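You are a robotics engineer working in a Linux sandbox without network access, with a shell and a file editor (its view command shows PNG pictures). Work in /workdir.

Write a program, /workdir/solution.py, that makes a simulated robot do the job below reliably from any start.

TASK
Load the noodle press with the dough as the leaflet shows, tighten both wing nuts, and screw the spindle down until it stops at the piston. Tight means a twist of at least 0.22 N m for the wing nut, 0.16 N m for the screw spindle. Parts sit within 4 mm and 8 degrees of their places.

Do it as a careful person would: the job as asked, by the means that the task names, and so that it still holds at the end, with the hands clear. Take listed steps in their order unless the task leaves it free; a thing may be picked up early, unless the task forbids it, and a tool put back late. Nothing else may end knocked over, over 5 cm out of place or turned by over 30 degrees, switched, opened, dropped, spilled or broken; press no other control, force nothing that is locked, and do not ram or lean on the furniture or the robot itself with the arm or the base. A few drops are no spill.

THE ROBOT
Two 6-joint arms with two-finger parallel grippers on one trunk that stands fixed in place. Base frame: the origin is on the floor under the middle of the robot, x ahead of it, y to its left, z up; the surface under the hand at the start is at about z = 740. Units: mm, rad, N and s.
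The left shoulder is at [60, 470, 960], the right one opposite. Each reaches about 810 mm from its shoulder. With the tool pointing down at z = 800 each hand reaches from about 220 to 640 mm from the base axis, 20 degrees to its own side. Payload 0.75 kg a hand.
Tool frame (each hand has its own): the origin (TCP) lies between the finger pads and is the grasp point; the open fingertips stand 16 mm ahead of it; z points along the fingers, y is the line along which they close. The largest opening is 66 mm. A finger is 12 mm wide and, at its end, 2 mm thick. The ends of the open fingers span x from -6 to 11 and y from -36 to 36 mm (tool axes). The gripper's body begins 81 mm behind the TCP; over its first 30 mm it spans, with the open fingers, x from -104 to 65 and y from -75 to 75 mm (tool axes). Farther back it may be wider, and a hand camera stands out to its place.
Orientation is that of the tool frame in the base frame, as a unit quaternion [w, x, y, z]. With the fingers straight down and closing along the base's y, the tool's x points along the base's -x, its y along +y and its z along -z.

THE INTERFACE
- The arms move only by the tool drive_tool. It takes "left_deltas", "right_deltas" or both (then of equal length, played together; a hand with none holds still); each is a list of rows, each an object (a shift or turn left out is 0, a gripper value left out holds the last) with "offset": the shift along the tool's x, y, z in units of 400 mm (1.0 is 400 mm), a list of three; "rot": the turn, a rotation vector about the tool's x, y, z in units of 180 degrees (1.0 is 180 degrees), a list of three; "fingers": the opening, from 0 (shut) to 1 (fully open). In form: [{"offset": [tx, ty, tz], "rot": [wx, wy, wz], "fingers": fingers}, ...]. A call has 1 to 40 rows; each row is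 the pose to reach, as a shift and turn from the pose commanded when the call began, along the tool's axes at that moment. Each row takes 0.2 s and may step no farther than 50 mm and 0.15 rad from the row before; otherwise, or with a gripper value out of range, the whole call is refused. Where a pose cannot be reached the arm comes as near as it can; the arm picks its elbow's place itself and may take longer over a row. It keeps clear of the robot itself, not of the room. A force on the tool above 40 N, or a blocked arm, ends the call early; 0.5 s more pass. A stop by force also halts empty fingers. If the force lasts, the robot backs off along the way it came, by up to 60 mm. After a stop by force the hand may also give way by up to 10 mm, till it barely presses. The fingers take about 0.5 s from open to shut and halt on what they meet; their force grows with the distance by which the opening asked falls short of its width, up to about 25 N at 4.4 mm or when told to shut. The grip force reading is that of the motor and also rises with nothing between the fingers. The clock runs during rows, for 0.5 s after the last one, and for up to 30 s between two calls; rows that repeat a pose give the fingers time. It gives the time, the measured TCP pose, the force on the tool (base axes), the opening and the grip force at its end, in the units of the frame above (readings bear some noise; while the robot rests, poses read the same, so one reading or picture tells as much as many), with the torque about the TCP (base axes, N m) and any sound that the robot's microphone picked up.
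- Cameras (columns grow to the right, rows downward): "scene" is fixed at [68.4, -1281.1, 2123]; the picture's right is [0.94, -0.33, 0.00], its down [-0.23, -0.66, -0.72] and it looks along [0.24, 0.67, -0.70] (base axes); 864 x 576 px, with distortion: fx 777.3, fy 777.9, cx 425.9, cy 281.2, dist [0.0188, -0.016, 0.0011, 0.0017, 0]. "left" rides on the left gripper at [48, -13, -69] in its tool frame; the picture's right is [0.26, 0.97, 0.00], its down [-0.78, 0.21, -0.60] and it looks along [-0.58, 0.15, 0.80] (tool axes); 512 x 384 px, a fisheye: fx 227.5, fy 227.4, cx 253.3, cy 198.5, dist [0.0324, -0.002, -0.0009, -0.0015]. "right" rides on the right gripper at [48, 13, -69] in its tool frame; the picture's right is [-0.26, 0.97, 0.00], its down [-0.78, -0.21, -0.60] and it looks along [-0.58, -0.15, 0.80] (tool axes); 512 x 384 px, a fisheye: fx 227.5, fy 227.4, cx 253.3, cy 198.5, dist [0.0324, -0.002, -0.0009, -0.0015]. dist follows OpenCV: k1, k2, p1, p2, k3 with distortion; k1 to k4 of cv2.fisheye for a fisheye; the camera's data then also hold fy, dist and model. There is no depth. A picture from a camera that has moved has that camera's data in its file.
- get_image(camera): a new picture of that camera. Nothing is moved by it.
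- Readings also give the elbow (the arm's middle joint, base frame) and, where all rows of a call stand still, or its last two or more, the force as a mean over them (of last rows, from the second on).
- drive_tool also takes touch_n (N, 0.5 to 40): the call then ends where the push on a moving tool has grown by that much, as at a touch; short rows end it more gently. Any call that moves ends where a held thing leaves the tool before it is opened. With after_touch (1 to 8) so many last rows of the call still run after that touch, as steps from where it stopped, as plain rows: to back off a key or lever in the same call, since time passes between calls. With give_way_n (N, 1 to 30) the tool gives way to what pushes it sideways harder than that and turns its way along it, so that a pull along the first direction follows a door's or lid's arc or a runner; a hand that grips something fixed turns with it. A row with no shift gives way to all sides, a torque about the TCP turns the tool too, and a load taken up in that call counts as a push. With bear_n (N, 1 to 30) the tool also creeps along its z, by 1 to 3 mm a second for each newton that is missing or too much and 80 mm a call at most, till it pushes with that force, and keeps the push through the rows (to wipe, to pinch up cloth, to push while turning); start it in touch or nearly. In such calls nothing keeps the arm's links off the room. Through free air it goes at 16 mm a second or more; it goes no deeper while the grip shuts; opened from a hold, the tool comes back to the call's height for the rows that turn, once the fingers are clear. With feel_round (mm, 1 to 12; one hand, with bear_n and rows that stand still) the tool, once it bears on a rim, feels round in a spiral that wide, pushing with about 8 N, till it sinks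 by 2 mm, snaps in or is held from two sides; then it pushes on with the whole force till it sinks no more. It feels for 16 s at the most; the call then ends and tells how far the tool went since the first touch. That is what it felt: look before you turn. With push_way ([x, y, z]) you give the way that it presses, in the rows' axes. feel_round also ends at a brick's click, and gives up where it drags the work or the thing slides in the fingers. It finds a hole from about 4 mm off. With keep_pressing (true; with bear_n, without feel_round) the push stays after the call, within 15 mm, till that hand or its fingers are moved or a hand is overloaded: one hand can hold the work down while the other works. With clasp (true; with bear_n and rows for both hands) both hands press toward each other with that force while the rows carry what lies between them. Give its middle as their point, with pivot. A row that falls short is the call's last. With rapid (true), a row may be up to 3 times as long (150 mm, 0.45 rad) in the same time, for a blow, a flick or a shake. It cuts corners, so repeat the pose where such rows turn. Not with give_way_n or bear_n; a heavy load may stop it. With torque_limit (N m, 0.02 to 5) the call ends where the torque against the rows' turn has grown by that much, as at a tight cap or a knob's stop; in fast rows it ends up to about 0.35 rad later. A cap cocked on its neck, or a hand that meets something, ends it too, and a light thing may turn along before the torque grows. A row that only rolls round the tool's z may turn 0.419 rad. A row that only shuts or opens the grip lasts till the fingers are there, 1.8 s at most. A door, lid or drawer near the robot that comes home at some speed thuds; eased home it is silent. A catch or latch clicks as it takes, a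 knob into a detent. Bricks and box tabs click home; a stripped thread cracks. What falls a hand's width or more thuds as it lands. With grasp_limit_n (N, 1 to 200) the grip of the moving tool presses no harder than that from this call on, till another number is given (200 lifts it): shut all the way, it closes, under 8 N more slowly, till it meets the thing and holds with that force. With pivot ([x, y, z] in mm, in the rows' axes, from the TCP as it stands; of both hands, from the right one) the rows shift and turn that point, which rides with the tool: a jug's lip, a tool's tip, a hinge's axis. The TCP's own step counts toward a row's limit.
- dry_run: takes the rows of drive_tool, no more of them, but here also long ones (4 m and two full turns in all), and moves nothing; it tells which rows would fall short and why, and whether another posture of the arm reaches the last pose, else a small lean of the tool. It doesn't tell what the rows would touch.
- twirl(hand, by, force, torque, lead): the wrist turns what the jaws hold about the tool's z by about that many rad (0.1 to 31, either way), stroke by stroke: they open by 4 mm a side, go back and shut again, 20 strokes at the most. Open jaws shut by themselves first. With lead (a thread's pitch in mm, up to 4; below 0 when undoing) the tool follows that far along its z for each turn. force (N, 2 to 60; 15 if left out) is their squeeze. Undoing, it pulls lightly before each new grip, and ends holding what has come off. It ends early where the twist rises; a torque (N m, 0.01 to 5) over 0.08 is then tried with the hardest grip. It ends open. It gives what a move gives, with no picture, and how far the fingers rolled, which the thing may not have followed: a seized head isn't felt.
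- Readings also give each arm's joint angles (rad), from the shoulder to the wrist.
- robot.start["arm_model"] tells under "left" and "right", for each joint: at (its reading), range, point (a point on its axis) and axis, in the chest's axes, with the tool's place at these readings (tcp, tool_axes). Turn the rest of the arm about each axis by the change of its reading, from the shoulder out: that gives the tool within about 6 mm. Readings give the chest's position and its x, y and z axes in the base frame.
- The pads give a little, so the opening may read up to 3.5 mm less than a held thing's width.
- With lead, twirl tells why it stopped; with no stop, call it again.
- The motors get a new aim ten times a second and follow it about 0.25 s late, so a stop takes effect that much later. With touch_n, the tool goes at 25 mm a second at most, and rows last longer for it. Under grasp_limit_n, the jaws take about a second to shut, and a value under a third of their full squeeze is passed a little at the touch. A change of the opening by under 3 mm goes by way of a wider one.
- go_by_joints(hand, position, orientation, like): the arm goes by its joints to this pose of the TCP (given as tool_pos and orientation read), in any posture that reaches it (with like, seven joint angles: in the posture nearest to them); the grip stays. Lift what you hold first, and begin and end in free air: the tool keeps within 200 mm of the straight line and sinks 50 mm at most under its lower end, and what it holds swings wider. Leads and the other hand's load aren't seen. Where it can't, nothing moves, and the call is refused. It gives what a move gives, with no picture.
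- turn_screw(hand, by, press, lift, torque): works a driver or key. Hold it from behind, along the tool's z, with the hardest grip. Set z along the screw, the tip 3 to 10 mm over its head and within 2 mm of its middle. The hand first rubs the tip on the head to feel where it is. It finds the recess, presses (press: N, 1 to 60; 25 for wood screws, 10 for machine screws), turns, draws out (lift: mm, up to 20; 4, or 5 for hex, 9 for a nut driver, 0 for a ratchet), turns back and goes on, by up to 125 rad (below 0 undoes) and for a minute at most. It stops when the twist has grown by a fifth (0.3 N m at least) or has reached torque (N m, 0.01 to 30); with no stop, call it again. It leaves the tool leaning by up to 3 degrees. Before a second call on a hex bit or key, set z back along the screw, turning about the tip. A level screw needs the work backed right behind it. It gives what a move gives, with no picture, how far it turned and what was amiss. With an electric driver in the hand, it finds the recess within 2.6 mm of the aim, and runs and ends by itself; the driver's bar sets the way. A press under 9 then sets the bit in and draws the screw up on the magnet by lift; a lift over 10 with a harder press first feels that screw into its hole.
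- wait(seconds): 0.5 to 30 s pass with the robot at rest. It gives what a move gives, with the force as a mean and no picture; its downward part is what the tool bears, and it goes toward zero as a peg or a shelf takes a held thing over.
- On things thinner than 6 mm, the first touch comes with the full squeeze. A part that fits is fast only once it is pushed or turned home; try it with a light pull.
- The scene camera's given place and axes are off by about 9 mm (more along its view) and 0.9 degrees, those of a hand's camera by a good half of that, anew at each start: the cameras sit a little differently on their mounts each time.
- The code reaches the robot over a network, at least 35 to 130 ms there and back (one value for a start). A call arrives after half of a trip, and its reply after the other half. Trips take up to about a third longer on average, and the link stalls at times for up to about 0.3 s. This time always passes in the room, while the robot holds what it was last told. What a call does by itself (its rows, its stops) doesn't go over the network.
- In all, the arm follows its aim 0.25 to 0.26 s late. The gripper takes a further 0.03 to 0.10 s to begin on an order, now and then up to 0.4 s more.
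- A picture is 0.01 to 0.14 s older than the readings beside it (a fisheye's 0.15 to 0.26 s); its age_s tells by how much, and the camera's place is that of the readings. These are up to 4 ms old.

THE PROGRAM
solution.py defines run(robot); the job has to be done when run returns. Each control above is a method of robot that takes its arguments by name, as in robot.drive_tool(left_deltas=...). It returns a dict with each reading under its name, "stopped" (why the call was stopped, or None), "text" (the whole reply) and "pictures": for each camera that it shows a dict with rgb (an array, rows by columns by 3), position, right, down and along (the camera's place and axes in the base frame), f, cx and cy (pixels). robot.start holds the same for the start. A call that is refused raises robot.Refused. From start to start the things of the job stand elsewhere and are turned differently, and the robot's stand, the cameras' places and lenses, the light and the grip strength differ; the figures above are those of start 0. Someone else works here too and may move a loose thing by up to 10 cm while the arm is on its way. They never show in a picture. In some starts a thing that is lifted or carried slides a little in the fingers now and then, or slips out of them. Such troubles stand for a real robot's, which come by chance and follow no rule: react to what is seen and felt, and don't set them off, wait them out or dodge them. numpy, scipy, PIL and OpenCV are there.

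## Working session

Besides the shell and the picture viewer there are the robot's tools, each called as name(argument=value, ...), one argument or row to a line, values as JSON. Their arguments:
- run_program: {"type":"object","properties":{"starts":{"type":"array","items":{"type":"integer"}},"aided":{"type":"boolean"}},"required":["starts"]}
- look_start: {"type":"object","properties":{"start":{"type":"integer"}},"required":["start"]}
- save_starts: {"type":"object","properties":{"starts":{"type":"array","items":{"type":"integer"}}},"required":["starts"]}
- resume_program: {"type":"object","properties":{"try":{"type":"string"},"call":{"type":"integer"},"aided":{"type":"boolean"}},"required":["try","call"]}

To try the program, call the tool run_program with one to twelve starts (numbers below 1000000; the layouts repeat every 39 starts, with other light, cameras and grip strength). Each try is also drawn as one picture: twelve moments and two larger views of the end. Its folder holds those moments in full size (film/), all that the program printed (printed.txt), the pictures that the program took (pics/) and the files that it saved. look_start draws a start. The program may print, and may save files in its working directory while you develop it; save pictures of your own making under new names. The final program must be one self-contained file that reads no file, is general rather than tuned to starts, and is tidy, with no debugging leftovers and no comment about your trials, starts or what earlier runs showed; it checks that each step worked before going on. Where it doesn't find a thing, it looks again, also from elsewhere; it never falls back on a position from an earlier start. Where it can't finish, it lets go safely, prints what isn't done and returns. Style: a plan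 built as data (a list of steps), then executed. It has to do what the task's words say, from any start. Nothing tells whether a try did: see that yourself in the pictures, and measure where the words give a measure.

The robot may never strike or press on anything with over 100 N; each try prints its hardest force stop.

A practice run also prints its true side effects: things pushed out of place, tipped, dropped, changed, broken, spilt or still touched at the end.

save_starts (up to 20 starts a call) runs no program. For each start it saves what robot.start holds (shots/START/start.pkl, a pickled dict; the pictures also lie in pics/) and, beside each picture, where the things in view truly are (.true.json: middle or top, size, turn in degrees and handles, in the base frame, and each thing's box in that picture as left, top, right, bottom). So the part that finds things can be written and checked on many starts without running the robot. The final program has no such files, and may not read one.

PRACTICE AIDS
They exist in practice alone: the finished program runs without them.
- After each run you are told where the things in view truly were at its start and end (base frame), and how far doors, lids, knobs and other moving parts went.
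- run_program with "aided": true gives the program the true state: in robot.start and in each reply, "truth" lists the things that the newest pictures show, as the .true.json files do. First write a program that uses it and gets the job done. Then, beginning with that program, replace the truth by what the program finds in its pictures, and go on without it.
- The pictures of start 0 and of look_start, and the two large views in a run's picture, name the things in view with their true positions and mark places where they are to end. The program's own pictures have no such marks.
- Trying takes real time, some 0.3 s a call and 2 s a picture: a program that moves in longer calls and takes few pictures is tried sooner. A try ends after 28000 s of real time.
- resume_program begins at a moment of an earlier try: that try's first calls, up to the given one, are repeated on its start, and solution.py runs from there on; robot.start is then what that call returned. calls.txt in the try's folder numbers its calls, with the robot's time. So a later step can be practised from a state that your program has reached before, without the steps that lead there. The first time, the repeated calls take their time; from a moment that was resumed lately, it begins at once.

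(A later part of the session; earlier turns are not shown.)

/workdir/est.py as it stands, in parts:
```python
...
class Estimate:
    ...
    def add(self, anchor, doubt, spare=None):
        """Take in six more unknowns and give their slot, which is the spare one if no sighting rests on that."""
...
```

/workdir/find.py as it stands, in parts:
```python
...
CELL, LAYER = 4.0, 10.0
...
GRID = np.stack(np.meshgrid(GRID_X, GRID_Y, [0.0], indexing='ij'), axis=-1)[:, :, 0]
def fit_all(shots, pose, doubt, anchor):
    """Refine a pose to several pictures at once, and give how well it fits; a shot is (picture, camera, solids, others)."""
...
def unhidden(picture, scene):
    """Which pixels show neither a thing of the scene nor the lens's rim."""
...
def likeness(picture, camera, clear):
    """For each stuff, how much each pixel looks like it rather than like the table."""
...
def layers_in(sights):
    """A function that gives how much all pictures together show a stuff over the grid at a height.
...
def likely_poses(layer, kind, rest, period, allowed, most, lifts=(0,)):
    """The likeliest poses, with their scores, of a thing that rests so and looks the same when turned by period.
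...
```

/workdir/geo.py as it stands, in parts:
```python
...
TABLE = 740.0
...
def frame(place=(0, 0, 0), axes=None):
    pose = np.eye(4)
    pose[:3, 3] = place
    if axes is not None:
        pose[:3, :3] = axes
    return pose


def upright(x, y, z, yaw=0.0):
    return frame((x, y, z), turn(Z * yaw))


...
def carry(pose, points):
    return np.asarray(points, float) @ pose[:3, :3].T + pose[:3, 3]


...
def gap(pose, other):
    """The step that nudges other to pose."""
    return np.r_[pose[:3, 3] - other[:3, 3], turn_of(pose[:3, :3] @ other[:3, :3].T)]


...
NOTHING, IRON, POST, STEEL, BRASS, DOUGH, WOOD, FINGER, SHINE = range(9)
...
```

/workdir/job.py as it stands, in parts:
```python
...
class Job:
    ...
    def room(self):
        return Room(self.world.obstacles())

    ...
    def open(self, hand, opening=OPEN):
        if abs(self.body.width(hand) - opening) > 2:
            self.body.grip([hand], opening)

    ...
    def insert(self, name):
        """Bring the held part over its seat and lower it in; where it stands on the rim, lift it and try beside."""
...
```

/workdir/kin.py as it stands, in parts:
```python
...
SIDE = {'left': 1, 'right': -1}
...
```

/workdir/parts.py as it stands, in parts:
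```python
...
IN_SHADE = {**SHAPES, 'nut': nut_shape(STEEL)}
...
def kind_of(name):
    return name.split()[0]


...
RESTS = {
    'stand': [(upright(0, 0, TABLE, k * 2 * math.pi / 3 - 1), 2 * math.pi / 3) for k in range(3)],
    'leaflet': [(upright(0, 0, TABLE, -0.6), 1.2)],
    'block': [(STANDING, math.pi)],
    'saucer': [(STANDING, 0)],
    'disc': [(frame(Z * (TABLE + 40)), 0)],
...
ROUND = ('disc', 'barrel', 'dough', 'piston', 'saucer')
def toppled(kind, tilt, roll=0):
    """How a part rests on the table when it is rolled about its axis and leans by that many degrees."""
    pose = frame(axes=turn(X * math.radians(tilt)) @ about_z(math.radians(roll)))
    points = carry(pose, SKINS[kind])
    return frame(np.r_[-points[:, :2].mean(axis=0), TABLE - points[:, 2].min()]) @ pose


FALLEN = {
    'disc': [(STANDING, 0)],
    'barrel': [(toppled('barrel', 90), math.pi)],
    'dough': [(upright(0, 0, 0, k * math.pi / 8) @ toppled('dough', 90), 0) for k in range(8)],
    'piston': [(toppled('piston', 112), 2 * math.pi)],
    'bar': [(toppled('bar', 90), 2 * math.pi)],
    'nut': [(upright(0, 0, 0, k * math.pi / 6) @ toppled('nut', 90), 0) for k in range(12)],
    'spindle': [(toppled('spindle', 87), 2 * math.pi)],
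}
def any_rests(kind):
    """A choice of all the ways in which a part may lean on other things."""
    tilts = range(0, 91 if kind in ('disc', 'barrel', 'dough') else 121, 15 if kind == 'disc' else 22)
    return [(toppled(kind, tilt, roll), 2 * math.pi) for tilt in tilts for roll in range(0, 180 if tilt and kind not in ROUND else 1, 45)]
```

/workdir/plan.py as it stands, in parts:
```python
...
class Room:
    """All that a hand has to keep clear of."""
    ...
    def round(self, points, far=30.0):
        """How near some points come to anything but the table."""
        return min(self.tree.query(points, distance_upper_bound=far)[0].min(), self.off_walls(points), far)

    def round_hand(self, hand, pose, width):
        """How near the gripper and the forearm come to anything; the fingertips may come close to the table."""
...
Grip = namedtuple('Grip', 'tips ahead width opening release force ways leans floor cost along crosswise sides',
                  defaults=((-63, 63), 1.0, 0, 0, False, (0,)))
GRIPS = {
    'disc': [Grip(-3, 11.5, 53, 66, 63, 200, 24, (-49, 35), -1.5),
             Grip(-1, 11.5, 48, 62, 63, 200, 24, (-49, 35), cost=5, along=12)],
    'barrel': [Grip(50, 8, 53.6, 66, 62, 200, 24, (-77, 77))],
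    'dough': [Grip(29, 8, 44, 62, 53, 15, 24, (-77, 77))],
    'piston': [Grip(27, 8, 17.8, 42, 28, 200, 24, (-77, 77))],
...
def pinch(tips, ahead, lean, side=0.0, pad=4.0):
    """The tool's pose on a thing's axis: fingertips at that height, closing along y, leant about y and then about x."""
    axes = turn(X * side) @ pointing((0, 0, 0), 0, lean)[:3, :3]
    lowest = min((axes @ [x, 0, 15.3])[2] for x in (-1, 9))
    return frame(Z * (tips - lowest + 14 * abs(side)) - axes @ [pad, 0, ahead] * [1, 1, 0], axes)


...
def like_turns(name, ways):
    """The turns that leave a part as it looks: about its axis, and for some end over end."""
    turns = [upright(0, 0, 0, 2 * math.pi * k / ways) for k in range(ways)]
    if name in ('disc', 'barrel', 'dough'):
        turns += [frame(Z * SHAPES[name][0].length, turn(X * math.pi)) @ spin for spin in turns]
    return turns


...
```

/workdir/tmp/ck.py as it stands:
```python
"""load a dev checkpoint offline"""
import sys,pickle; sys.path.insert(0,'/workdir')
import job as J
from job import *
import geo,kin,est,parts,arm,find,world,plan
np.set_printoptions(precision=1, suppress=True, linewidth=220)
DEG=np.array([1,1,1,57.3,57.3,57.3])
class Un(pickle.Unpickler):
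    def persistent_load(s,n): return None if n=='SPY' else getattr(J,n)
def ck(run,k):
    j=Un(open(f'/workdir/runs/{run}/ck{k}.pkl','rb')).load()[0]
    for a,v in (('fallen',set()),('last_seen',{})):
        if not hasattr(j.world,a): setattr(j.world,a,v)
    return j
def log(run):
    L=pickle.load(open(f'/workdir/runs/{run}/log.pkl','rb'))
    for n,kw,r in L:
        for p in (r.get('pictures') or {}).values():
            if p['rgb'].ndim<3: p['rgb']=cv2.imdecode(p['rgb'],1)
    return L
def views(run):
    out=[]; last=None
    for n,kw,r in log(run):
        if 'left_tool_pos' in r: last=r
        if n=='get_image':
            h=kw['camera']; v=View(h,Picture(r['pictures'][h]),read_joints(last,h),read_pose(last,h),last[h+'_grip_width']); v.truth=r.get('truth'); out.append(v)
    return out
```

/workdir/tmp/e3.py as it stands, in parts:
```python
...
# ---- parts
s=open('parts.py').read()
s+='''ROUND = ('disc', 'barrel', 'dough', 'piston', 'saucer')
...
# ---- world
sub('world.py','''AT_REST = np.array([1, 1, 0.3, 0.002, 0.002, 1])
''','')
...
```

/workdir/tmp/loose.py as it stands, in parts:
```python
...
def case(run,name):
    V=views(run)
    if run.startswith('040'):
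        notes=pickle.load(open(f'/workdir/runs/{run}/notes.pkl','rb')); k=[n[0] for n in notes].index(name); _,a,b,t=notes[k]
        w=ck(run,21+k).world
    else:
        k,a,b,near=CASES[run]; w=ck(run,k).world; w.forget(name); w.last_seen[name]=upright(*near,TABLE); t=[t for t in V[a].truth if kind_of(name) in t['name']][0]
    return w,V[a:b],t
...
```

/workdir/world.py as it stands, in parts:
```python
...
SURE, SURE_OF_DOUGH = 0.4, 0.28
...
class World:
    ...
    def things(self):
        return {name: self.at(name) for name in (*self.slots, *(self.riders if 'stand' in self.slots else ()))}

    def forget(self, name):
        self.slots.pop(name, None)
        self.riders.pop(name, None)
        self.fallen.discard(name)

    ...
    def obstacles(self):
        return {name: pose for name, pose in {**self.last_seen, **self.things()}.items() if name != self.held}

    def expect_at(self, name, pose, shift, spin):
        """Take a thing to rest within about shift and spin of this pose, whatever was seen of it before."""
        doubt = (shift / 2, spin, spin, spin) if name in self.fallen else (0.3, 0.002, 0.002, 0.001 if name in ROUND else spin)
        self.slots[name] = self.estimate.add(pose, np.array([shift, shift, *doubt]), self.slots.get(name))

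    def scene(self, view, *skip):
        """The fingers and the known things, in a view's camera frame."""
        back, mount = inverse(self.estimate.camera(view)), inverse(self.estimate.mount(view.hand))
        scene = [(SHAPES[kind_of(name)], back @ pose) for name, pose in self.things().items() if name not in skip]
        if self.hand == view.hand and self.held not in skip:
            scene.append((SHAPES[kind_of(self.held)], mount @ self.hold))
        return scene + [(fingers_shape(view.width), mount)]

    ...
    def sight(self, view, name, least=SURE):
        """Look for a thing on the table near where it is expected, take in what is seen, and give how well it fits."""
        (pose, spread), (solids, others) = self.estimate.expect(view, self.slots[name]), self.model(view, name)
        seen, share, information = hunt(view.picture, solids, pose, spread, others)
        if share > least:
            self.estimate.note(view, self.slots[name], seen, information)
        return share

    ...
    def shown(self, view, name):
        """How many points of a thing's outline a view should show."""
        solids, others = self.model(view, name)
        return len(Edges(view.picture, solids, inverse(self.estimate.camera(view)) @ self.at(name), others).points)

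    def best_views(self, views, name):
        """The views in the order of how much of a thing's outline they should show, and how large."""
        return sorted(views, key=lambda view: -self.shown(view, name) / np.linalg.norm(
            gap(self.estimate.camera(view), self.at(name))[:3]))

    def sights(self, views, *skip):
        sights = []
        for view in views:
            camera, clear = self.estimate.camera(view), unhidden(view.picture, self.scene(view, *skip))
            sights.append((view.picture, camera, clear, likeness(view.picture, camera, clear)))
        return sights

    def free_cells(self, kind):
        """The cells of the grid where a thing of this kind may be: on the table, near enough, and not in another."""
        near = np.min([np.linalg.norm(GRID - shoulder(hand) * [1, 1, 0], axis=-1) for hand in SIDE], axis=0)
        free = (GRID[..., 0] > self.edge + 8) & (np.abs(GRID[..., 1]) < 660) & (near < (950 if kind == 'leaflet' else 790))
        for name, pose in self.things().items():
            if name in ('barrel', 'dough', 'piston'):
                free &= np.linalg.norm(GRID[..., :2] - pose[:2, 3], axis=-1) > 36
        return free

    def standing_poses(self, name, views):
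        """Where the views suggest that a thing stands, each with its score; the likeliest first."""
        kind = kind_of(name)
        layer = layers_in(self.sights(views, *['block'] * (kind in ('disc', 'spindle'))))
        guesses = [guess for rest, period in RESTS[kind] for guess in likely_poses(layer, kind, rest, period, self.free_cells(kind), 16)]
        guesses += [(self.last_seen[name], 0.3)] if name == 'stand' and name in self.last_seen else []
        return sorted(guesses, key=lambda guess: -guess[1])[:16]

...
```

View /workdir/tmp/m.png

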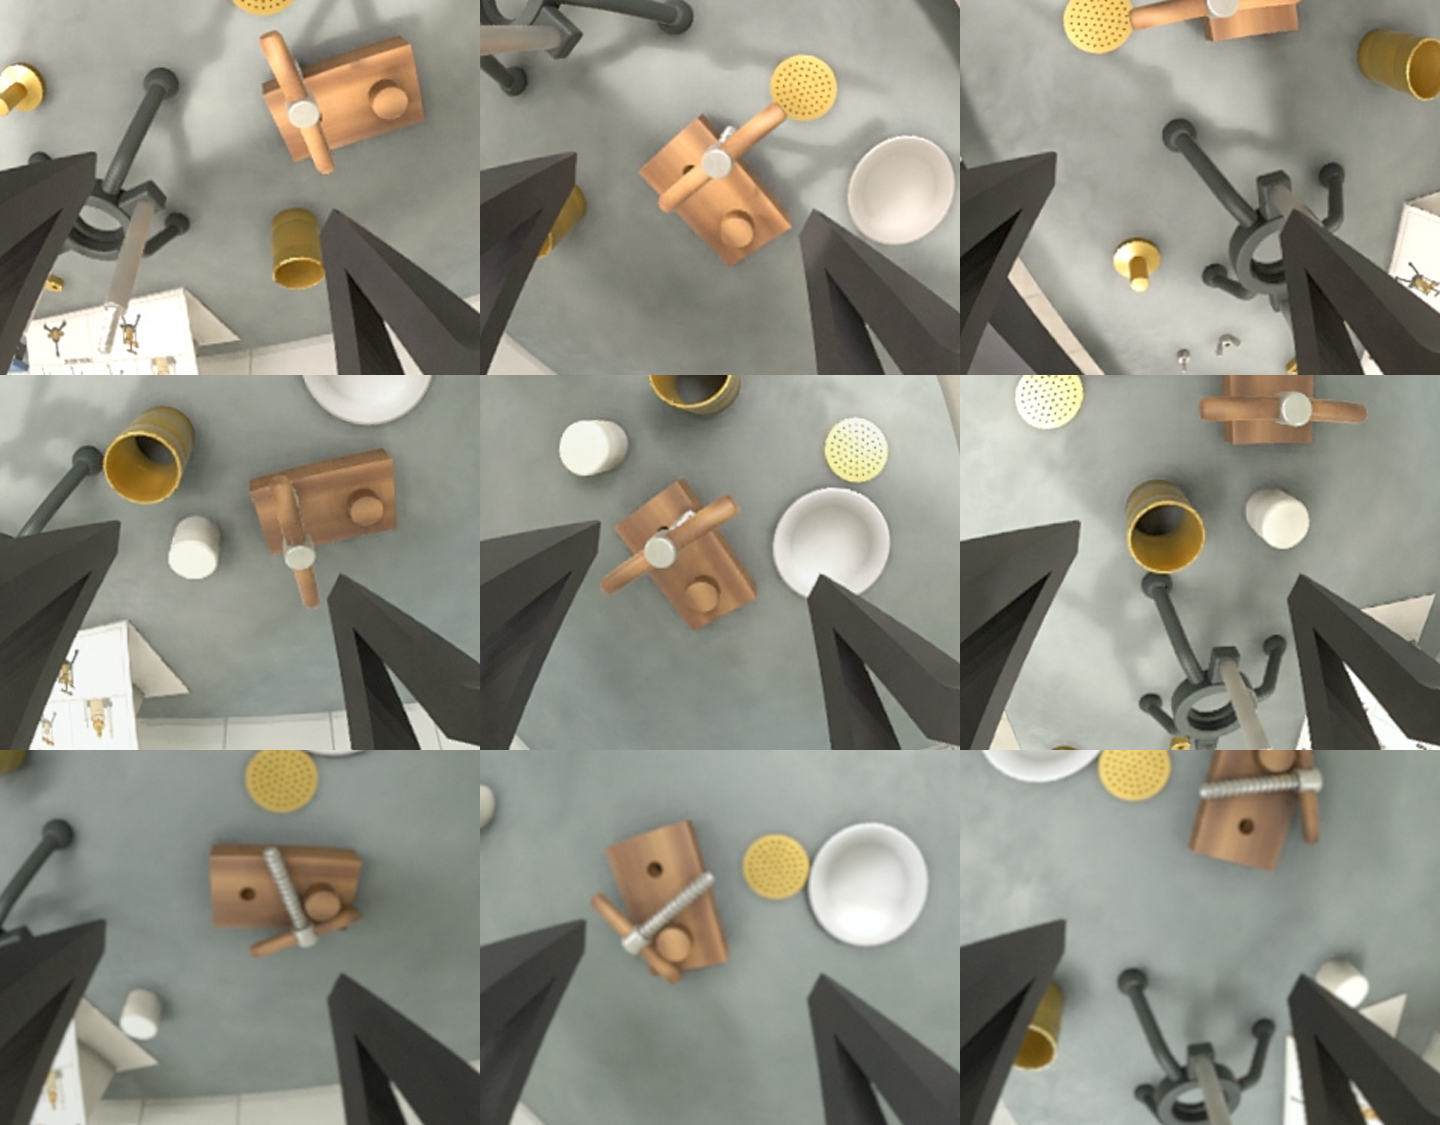

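```bash
cd /workdir && python3 - <<'E'
import sys
sys.path.insert(0,'tmp'); from sub import sub
s=open('world.py').read()
a=s.index('    def sights(self'); b=s.index('    def free_cells')
s=s[:a]+'''    def sights(self, views, *skip):
        """What the views show beside the known things; before those to skip, other stuffs than their own count too."""
        sights = []
        for view in views:
            camera, clear = self.estimate.camera(view), unhidden(view.picture, self.scene(view, *skip))
            like = likeness(view.picture, camera, clear)
            like[WOOD] *= unhidden(view.picture, self.scene(view))
            sights.append((view.picture, camera, clear, like))
        return sights

'''+s[b:]
a=s.index('    def standing_poses(self')
s=s[:a]+'''    def guesses(self, name, views):
        """Poses that the views suggest for a thing, each with its score and how unusual a rest it is; the likeliest first.

        A part that is lost may also lie on the table, or lean on other things near its last place.
        """
        kind, last = kind_of(name), self.last_seen.get(name)
        layer, free = layers_in(self.sights(views, *['block'] * (kind in ('disc', 'spindle')))), self.free_cells(kind)

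        def likeliest(rests, cells, lifts, count):
            found = [guess for rest, period in rests for guess in likely_poses(layer, kind, rest, period, cells, count, lifts)]
            return sorted(found, key=lambda guess: (0 if last is None else np.linalg.norm(gap(guess[0], last)[:2]) / 2000) - guess[1])

        yield from ((pose, score, 0) for pose, score in likeliest(RESTS[kind], free, [0], 16)[:16])
        if last is not None and name == 'stand':
            yield last, 0.3, 0
        if last is None or kind not in FALLEN:
            return
        for pose, score in likeliest(FALLEN[kind], free, [0], 4)[:16]:
            yield self.refined(name, pose, (6, 6, 0.3, 0.01, 0.01, 0.15), views), score, 1
        layer = layers_in(self.sights(views, 'block', 'saucer', *['stand'] * (kind not in ('nut', 'spindle'))))
        top = 200 if np.linalg.norm(gap(self.obstacles()['stand'], last)[:2]) < 110 else 40
        near = np.linalg.norm(GRID[..., :2] - last[:2, 3], axis=-1) < 110
        for pose, score in likeliest(any_rests(kind), near, np.arange(0, top, LAYER), 3)[:24]:
            yield self.refined(name, pose, (6, 6, 6, 0.1, 0.1, 0.1), views), score, 2

    def refined(self, name, pose, doubt, views):
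        self.expect_at(name, pose, 3, 0.08)
        shots = [(view.picture, self.estimate.camera(view), IN_SHADE[kind_of(name)], self.scene(view, name))
                 for view in self.best_views(views, name)[:4]]
        for _ in range(2):
            pose, _ = fit_all(shots, pose, np.array(doubt), pose)
        return pose

    def find(self, name, views, checks=None):
        """Search for a thing in some views and prove it in the checks; gives whether it was found."""
        checks, lost = checks or views, name in self.last_seen

        def suppose(pose, unusual):
            self.fallen |= {name} if unusual else set()
            self.expect_at(name, pose, *((0.7, 0.015) if unusual else (10 if name == 'leaflet' else 3, 0.08)))
            return self.best_views(checks, name)[:5 if lost else 3]

        self.forget(name)
        best, found = SURE + 0.15, None
        for pose, score, unusual in self.guesses(name, views):
            share = np.mean([self.sight(view, name, 1) * min(self.shown(view, name) / 50, 1) for view in suppose(pose, unusual)])
            merit = share + (0.15 - 0.04 * unusual + 0.1 * score if lost else 0.5 * score)
            self.forget(name)
            if merit > best and share > SURE * lost:
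                best, found = merit, (pose, unusual)
            if share > (0.85 if lost else 0.7):
                break
        for view in suppose(*found)[:3] if found else ():
            self.sight(view, name)
        return bool(found)
'''
open('world.py','w').write(s)
sub('world.py',"""        doubt = (shift / 2, spin, spin, spin) if name in self.fallen else (0.3, 0.002, 0.002, 0.001 if name in ROUND else spin)
        self.slots[name] = self.estimate.add(pose, np.array([shift, shift, *doubt]), self.slots.get(name))""",
"""        lift, tilt = (min(shift / 2, 1.0), min(spin, 0.04)) if name in self.fallen else (0.3, 0.002)
        spin = 0.001 if name in ROUND and name not in self.fallen else spin
        self.slots[name] = self.estimate.add(pose, np.array([shift, shift, lift, tilt, tilt, spin]), self.slots.get(name))""")
sub('plan.py',"cost=5, along=12)","cost=5, along=16)")
sub('plan.py',"Grip(-1, 11.5, 48, 62, 63,","Grip(0, 11.5, 48, 62, 63,")
E
cd tmp; python3 loose.py 039_start89:disc 040_start5:disc 040_start7:disc 039_start105:nut_1 040_start5:spindle 036_start66:disc 036_start55:disc 036_start71:disc 040_start1:spindle 040_start19:spindle 040_start20:spindle > a.txt 2>&1 & python3 loose.py 040_start7:spindle 040_start11:spindle 040_start3:spindle 040_start17:spindle 040_start17:bar 040_start22:spindle 040_start23:spindle 040_start28:spindle > b.txt 2>&1; wait; cat a.txt b.txt
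```

```text
== 039_start89 disc [512.0, 280.0, 774.0] 160
   found [507.14 282.17 778.42] tilt 20 True [0.93, 0.78, 0.94] 5s
   plan l4/-49 l0/-7
== 040_start5 disc [350.0, 317.0, 749.0] 11
   found [349.78 316.25 748.5 ] tilt 8 True [0.86, 0.96, 0.96] 4s
   plan l2/-42 l1/0
== 040_start7 disc [525.0, 155.0, 742.0] 180
   found [527.06 152.56 741.89] tilt 0 True [0.92, 0.97, 0.93] 2s
   plan l2/-42 l1/0
== 039_start105 nut 1 [323.0, -256.0, 749.0] 90
   found [ 325.56 -251.21  752.7 ] tilt 99 True [0.81, 0.83, 0.82] 25s
   plan r-4/0s51 r-11/0s48
== 040_start5 spindle [505.0, 292.0, 810.0] 0
   found [506.03 291.03 810.09] tilt 1 True [0.74, 0.69, 0.72] 33s
   plan l8/-35 l12/0
== 036_start66 disc [514.0, -79.0, 834.0] 39
   found [519.55 -73.23 835.27] tilt 39 True [0.86, 0.76, 0.87] 15s
   plan NONE NONE
== 036_start55 disc [467.0, -79.0, 832.0] 23
   found False False False 13s
== 036_start71 disc [520.0, 119.0, 837.0] 93
   found [521.67 116.46 841.65] tilt 86 True [0.64, 0.0, 0.71] 14s
   plan l-1/-28H l-2/-28
== 040_start1 spindle [471.0, 192.0, 786.0] 0
   found [472.9  192.46 786.  ] tilt 0 False [0.78, 0.67, 0.76] 33s
   plan l8/-42 l12/0
== 040_start19 spindle [566.0, 162.0, 810.0] 0
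   found [562.14 160.61 809.27] tilt 1 True [0.8, 0.78, 0.77] 34s
   plan l8/-42 l11/0
== 040_start20 spindle [408.0, 206.0, 786.0] 0
   found [408.64 208.15 785.97] tilt 0 False [0.75, 0.79, 0.79] 34s
   plan l8/-42 l12/0
== 040_start7 spindle [643.0, 140.0, 798.0] 24
   found [646.23 132.12 798.36] tilt 25 True [0.7, 0.73, 0.77] 33s
   plan l8/-42 l11/0
== 040_start11 spindle [523.0, 283.0, 772.0] 87
   found [535.1  288.54 749.49] tilt 86 True [0.74, 0.77, 0.78] 34s
   plan NONE NONE
== 040_start3 spindle [522.0, 322.0, 810.0] 0
   found [536.17 327.16 812.78] tilt 17 True [0.47, 0.64, 0.58] 33s
   plan l8/-42 l12/0
== 040_start17 spindle [405.0, 205.0, 786.0] 0
   found [414.72 201.71 785.17] tilt 8 True [0.7, 0.75, 0.73] 33s
   plan l8/-42 l12/0
== 040_start17 bar [502.0, -288.0, 750.0] 0
   found [ 503.5  -289.5   749.91] tilt 0 False [0.77, 0.73, 0.76] 31s
   plan r9/-28 r6/0
== 040_start22 spindle [549.0, 256.0, 810.0] 0
   found [577.95 248.49 785.91] tilt 0 False [0.47, 0.37, 0.4] 33s
   plan l8/-42 l11/0
== 040_start23 spindle [490.0, 336.0, 810.0] 0
   found [498.96 332.68 810.55] tilt 17 True [0.47, 0.63, 0.57] 36s
   plan l8/-42 l12/0
== 040_start28 spindle [494.0, 280.0, 810.0] 0
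   found [503.71 277.28 806.67] tilt 1 True [0.79, 0.74, 0.68] 33s
   plan l8/-42 l12/0
```

```bash
cd /workdir && python3 - <<'E'
import sys
sys.path.insert(0,'tmp'); from sub import sub
sub('parts.py',"""    'spindle': [(toppled('spindle', 87), 2 * math.pi)],""","""    'spindle': [(toppled('spindle', 87), 2 * math.pi), (frame(Z * (TABLE + 24)), math.pi)],""")
E
cd tmp; cat > l3.py <<'E'
from loose import *
w,vs,t=case('036_start66','disc'); w.find('disc',vs); T=w.things(); print(gap(T['disc'],T['stand'])[:3], T['disc'][:3,2]); room=Room(T,'disc')
for tips in (0,1,2):
  for along in (16,19):
    g=GRIPS['disc'][1]._replace(tips=tips,along=along)
    for hand in SIDE:
      o=[]
      for lean in (-49,-35,-21,21,35):
        grasp=upright(-np.sign(lean)*g.along,0,0)@pinch(g.tips,g.ahead,math.radians(lean))
        takes=[T['disc']@l@grasp for l in like_turns('disc',24)]
        m=[(round(room.merit(hand,[p],g.opening),1),round(room.round_hand(hand,p,g.opening),1),round(carry(p,[(-1,0,15.3),(9,0,15.3)])[:,2].min()-740,1)) for p in takes if p[2,2]<-0.3 and abs(p[2,1])<0.2]
        o.append((lean,tuple(map(float,max(m))) if m else None, max(map(float,[x[1] for x in m]),default=None)))
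      print(tips,along,hand,o)
E
python3 l3.py > a.txt & python3 loose.py 040_start3:spindle 040_start22:spindle 040_start23:spindle 040_start28:spindle; wait; cat a.txt
```

```text
== 040_start3 spindle [522.0, 322.0, 810.0] 0
   found [536.17 327.16 812.78] tilt 17 True [0.47, 0.64, 0.58] 34s
   plan l8/-42 l12/0
== 040_start22 spindle [549.0, 256.0, 810.0] 0
   found [577.95 248.49 785.91] tilt 0 False [0.47, 0.37, 0.4] 32s
   plan l8/-42 l11/0
== 040_start23 spindle [490.0, 336.0, 810.0] 0
   found [486.33 333.54 809.76] tilt 1 True [0.7, 0.75, 0.72] 36s
   plan l8/-35 l12/0
== 040_start28 spindle [494.0, 280.0, 810.0] 0
   found [503.71 277.28 806.67] tilt 1 True [0.79, 0.74, 0.68] 32s
   plan l8/-42 l12/0
[-4.52  1.42 93.75] [0.63 0.09 0.77]
0 16 left [(-49, (-999.0, -7.0, 104.0), -7.0), (-35, (-999.0, -14.5, 104.3), -14.5), (-21, (-999.0, -2.0, 81.7), -2.0), (21, (-999.0, -1.9, 81.5), -1.9), (35, (-999.0, -14.5, 104.3), -14.5)]
0 16 right [(-49, (-8.6, -7.0, 104.0), -7.0), (-35, (-999.0, -14.5, 104.3), -14.5), (-21, (-999.0, -2.0, 81.7), -2.0), (21, (-999.0, -2.7, 81.7), -2.7), (35, (-999.0, -14.5, 104.3), -14.5)]
0 19 left [(-49, (-999.0, -5.1, 105.9), -5.1), (-35, (-999.0, -12.7, 106.1), -12.7), (-21, (-999.0, -2.1, 79.8), -2.1), (21, (-999.0, -2.0, 79.6), -2.0), (35, (-999.0, -12.8, 106.1), -12.8)]
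0 19 right [(-49, (-6.5, -5.1, 105.9), -5.1), (-35, (-999.0, -12.7, 106.1), -12.7), (-21, (-999.0, -2.1, 79.8), -2.1), (21, (-999.0, -2.1, 79.8), -2.1), (35, (-999.0, -12.8, 106.1), -12.8)]
1 16 left [(-49, (-999.0, -7.8, 104.8), -7.8), (-35, (-999.0, -13.7, 105.0), -13.7), (-21, (-999.0, -2.1, 82.4), -2.1), (21, (-999.0, -2.0, 82.3), -2.0), (35, (-999.0, -13.7, 105.0), -13.7)]
1 16 right [(-49, (-9.3, -7.8, 104.8), -7.8), (-35, (-999.0, -13.7, 105.0), -13.7), (-21, (-999.0, -2.1, 82.4), -2.1), (21, (-999.0, -2.5, 82.4), -2.5), (35, (-999.0, -13.7, 105.0), -13.7)]
1 19 left [(-49, (-999.0, -5.8, 106.6), -5.8), (-35, (-999.0, -12.3, 107.0), -12.3), (-21, (-999.0, -2.1, 80.4), -2.1), (21, (-999.0, -2.1, 80.4), -2.1), (35, (-999.0, -12.3, 107.0), -12.3)]
1 19 right [(-49, (-7.3, -5.8, 106.6), -5.8), (-35, (-999.0, -12.3, 107.0), -12.3), (-21, (-999.0, -2.2, 80.6), -2.2), (21, (-999.0, -2.2, 80.6), -2.2), (35, (-999.0, -12.3, 107.0), -12.3)]
2 16 left [(-49, (-999.0, -8.2, 105.5), -8.2), (-35, (-999.0, -12.9, 105.8), -12.9), (-21, (-999.0, -2.1, 83.0), -2.1), (21, (-999.0, -2.1, 83.0), -2.1), (35, (-999.0, -12.9, 105.8), -12.9)]
2 16 right [(-49, (-9.8, -8.2, 105.5), -8.2), (-35, (-999.0, -12.9, 105.8), -12.9), (-21, (-999.0, -2.2, 83.2), -2.2), (21, (-999.0, -2.3, 83.2), -2.3), (35, (-999.0, -12.9, 105.8), -12.9)]
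2 19 left [(-49, (-999.0, -5.9, 107.4), -5.9), (-35, (-999.0, -11.5, 107.8), -11.5), (-21, (-999.0, -2.2, 81.1), -2.2), (21, (-999.0, -2.2, 81.1), -2.2), (35, (-999.0, -11.5, 107.8), -11.5)]
2 19 right [(-49, (-7.5, -5.9, 107.4), -5.9), (-35, (-999.0, -11.5, 107.8), -11.5), (-21, (-999.0, -2.3, 81.3), -2.3), (21, (-999.0, -2.3, 81.3), -2.3), (35, (-999.0, -11.5, 107.8), -11.5)]
```

```bash
cd /workdir; ls; wc -l geo.py kin.py est.py parts.py arm.py find.py world.py plan.py job.py debug.py drop.py; cat mkd.sh; cat cfg.json
```

```text
arm.py
bak
cfg.json
debug.py
dev.py
drop.py
dv.py
est.py
exp.py
find.py
geo.py
job.py
kin.py
lib0.py
mk.sh
mkd.sh
mke.sh
models.py
mont.py
off.py
parts.py
pics
plan.py
proto.py
runs
scatter.py
shots
solution.py
start0
tmp
world.py
   433 geo.py
    74 kin.py
    98 est.py
   147 parts.py
   175 arm.py
   136 find.py
   196 world.py
   356 plan.py
   559 job.py
    84 debug.py
    17 drop.py
  2275 total
#!/bin/bash
cd /workdir; ./mk.sh geo.py kin.py est.py parts.py arm.py find.py world.py plan.py job.py "$@" && python3 -c "import ast,sys;ast.parse(open('solution.py').read())"
{"last":15}
```

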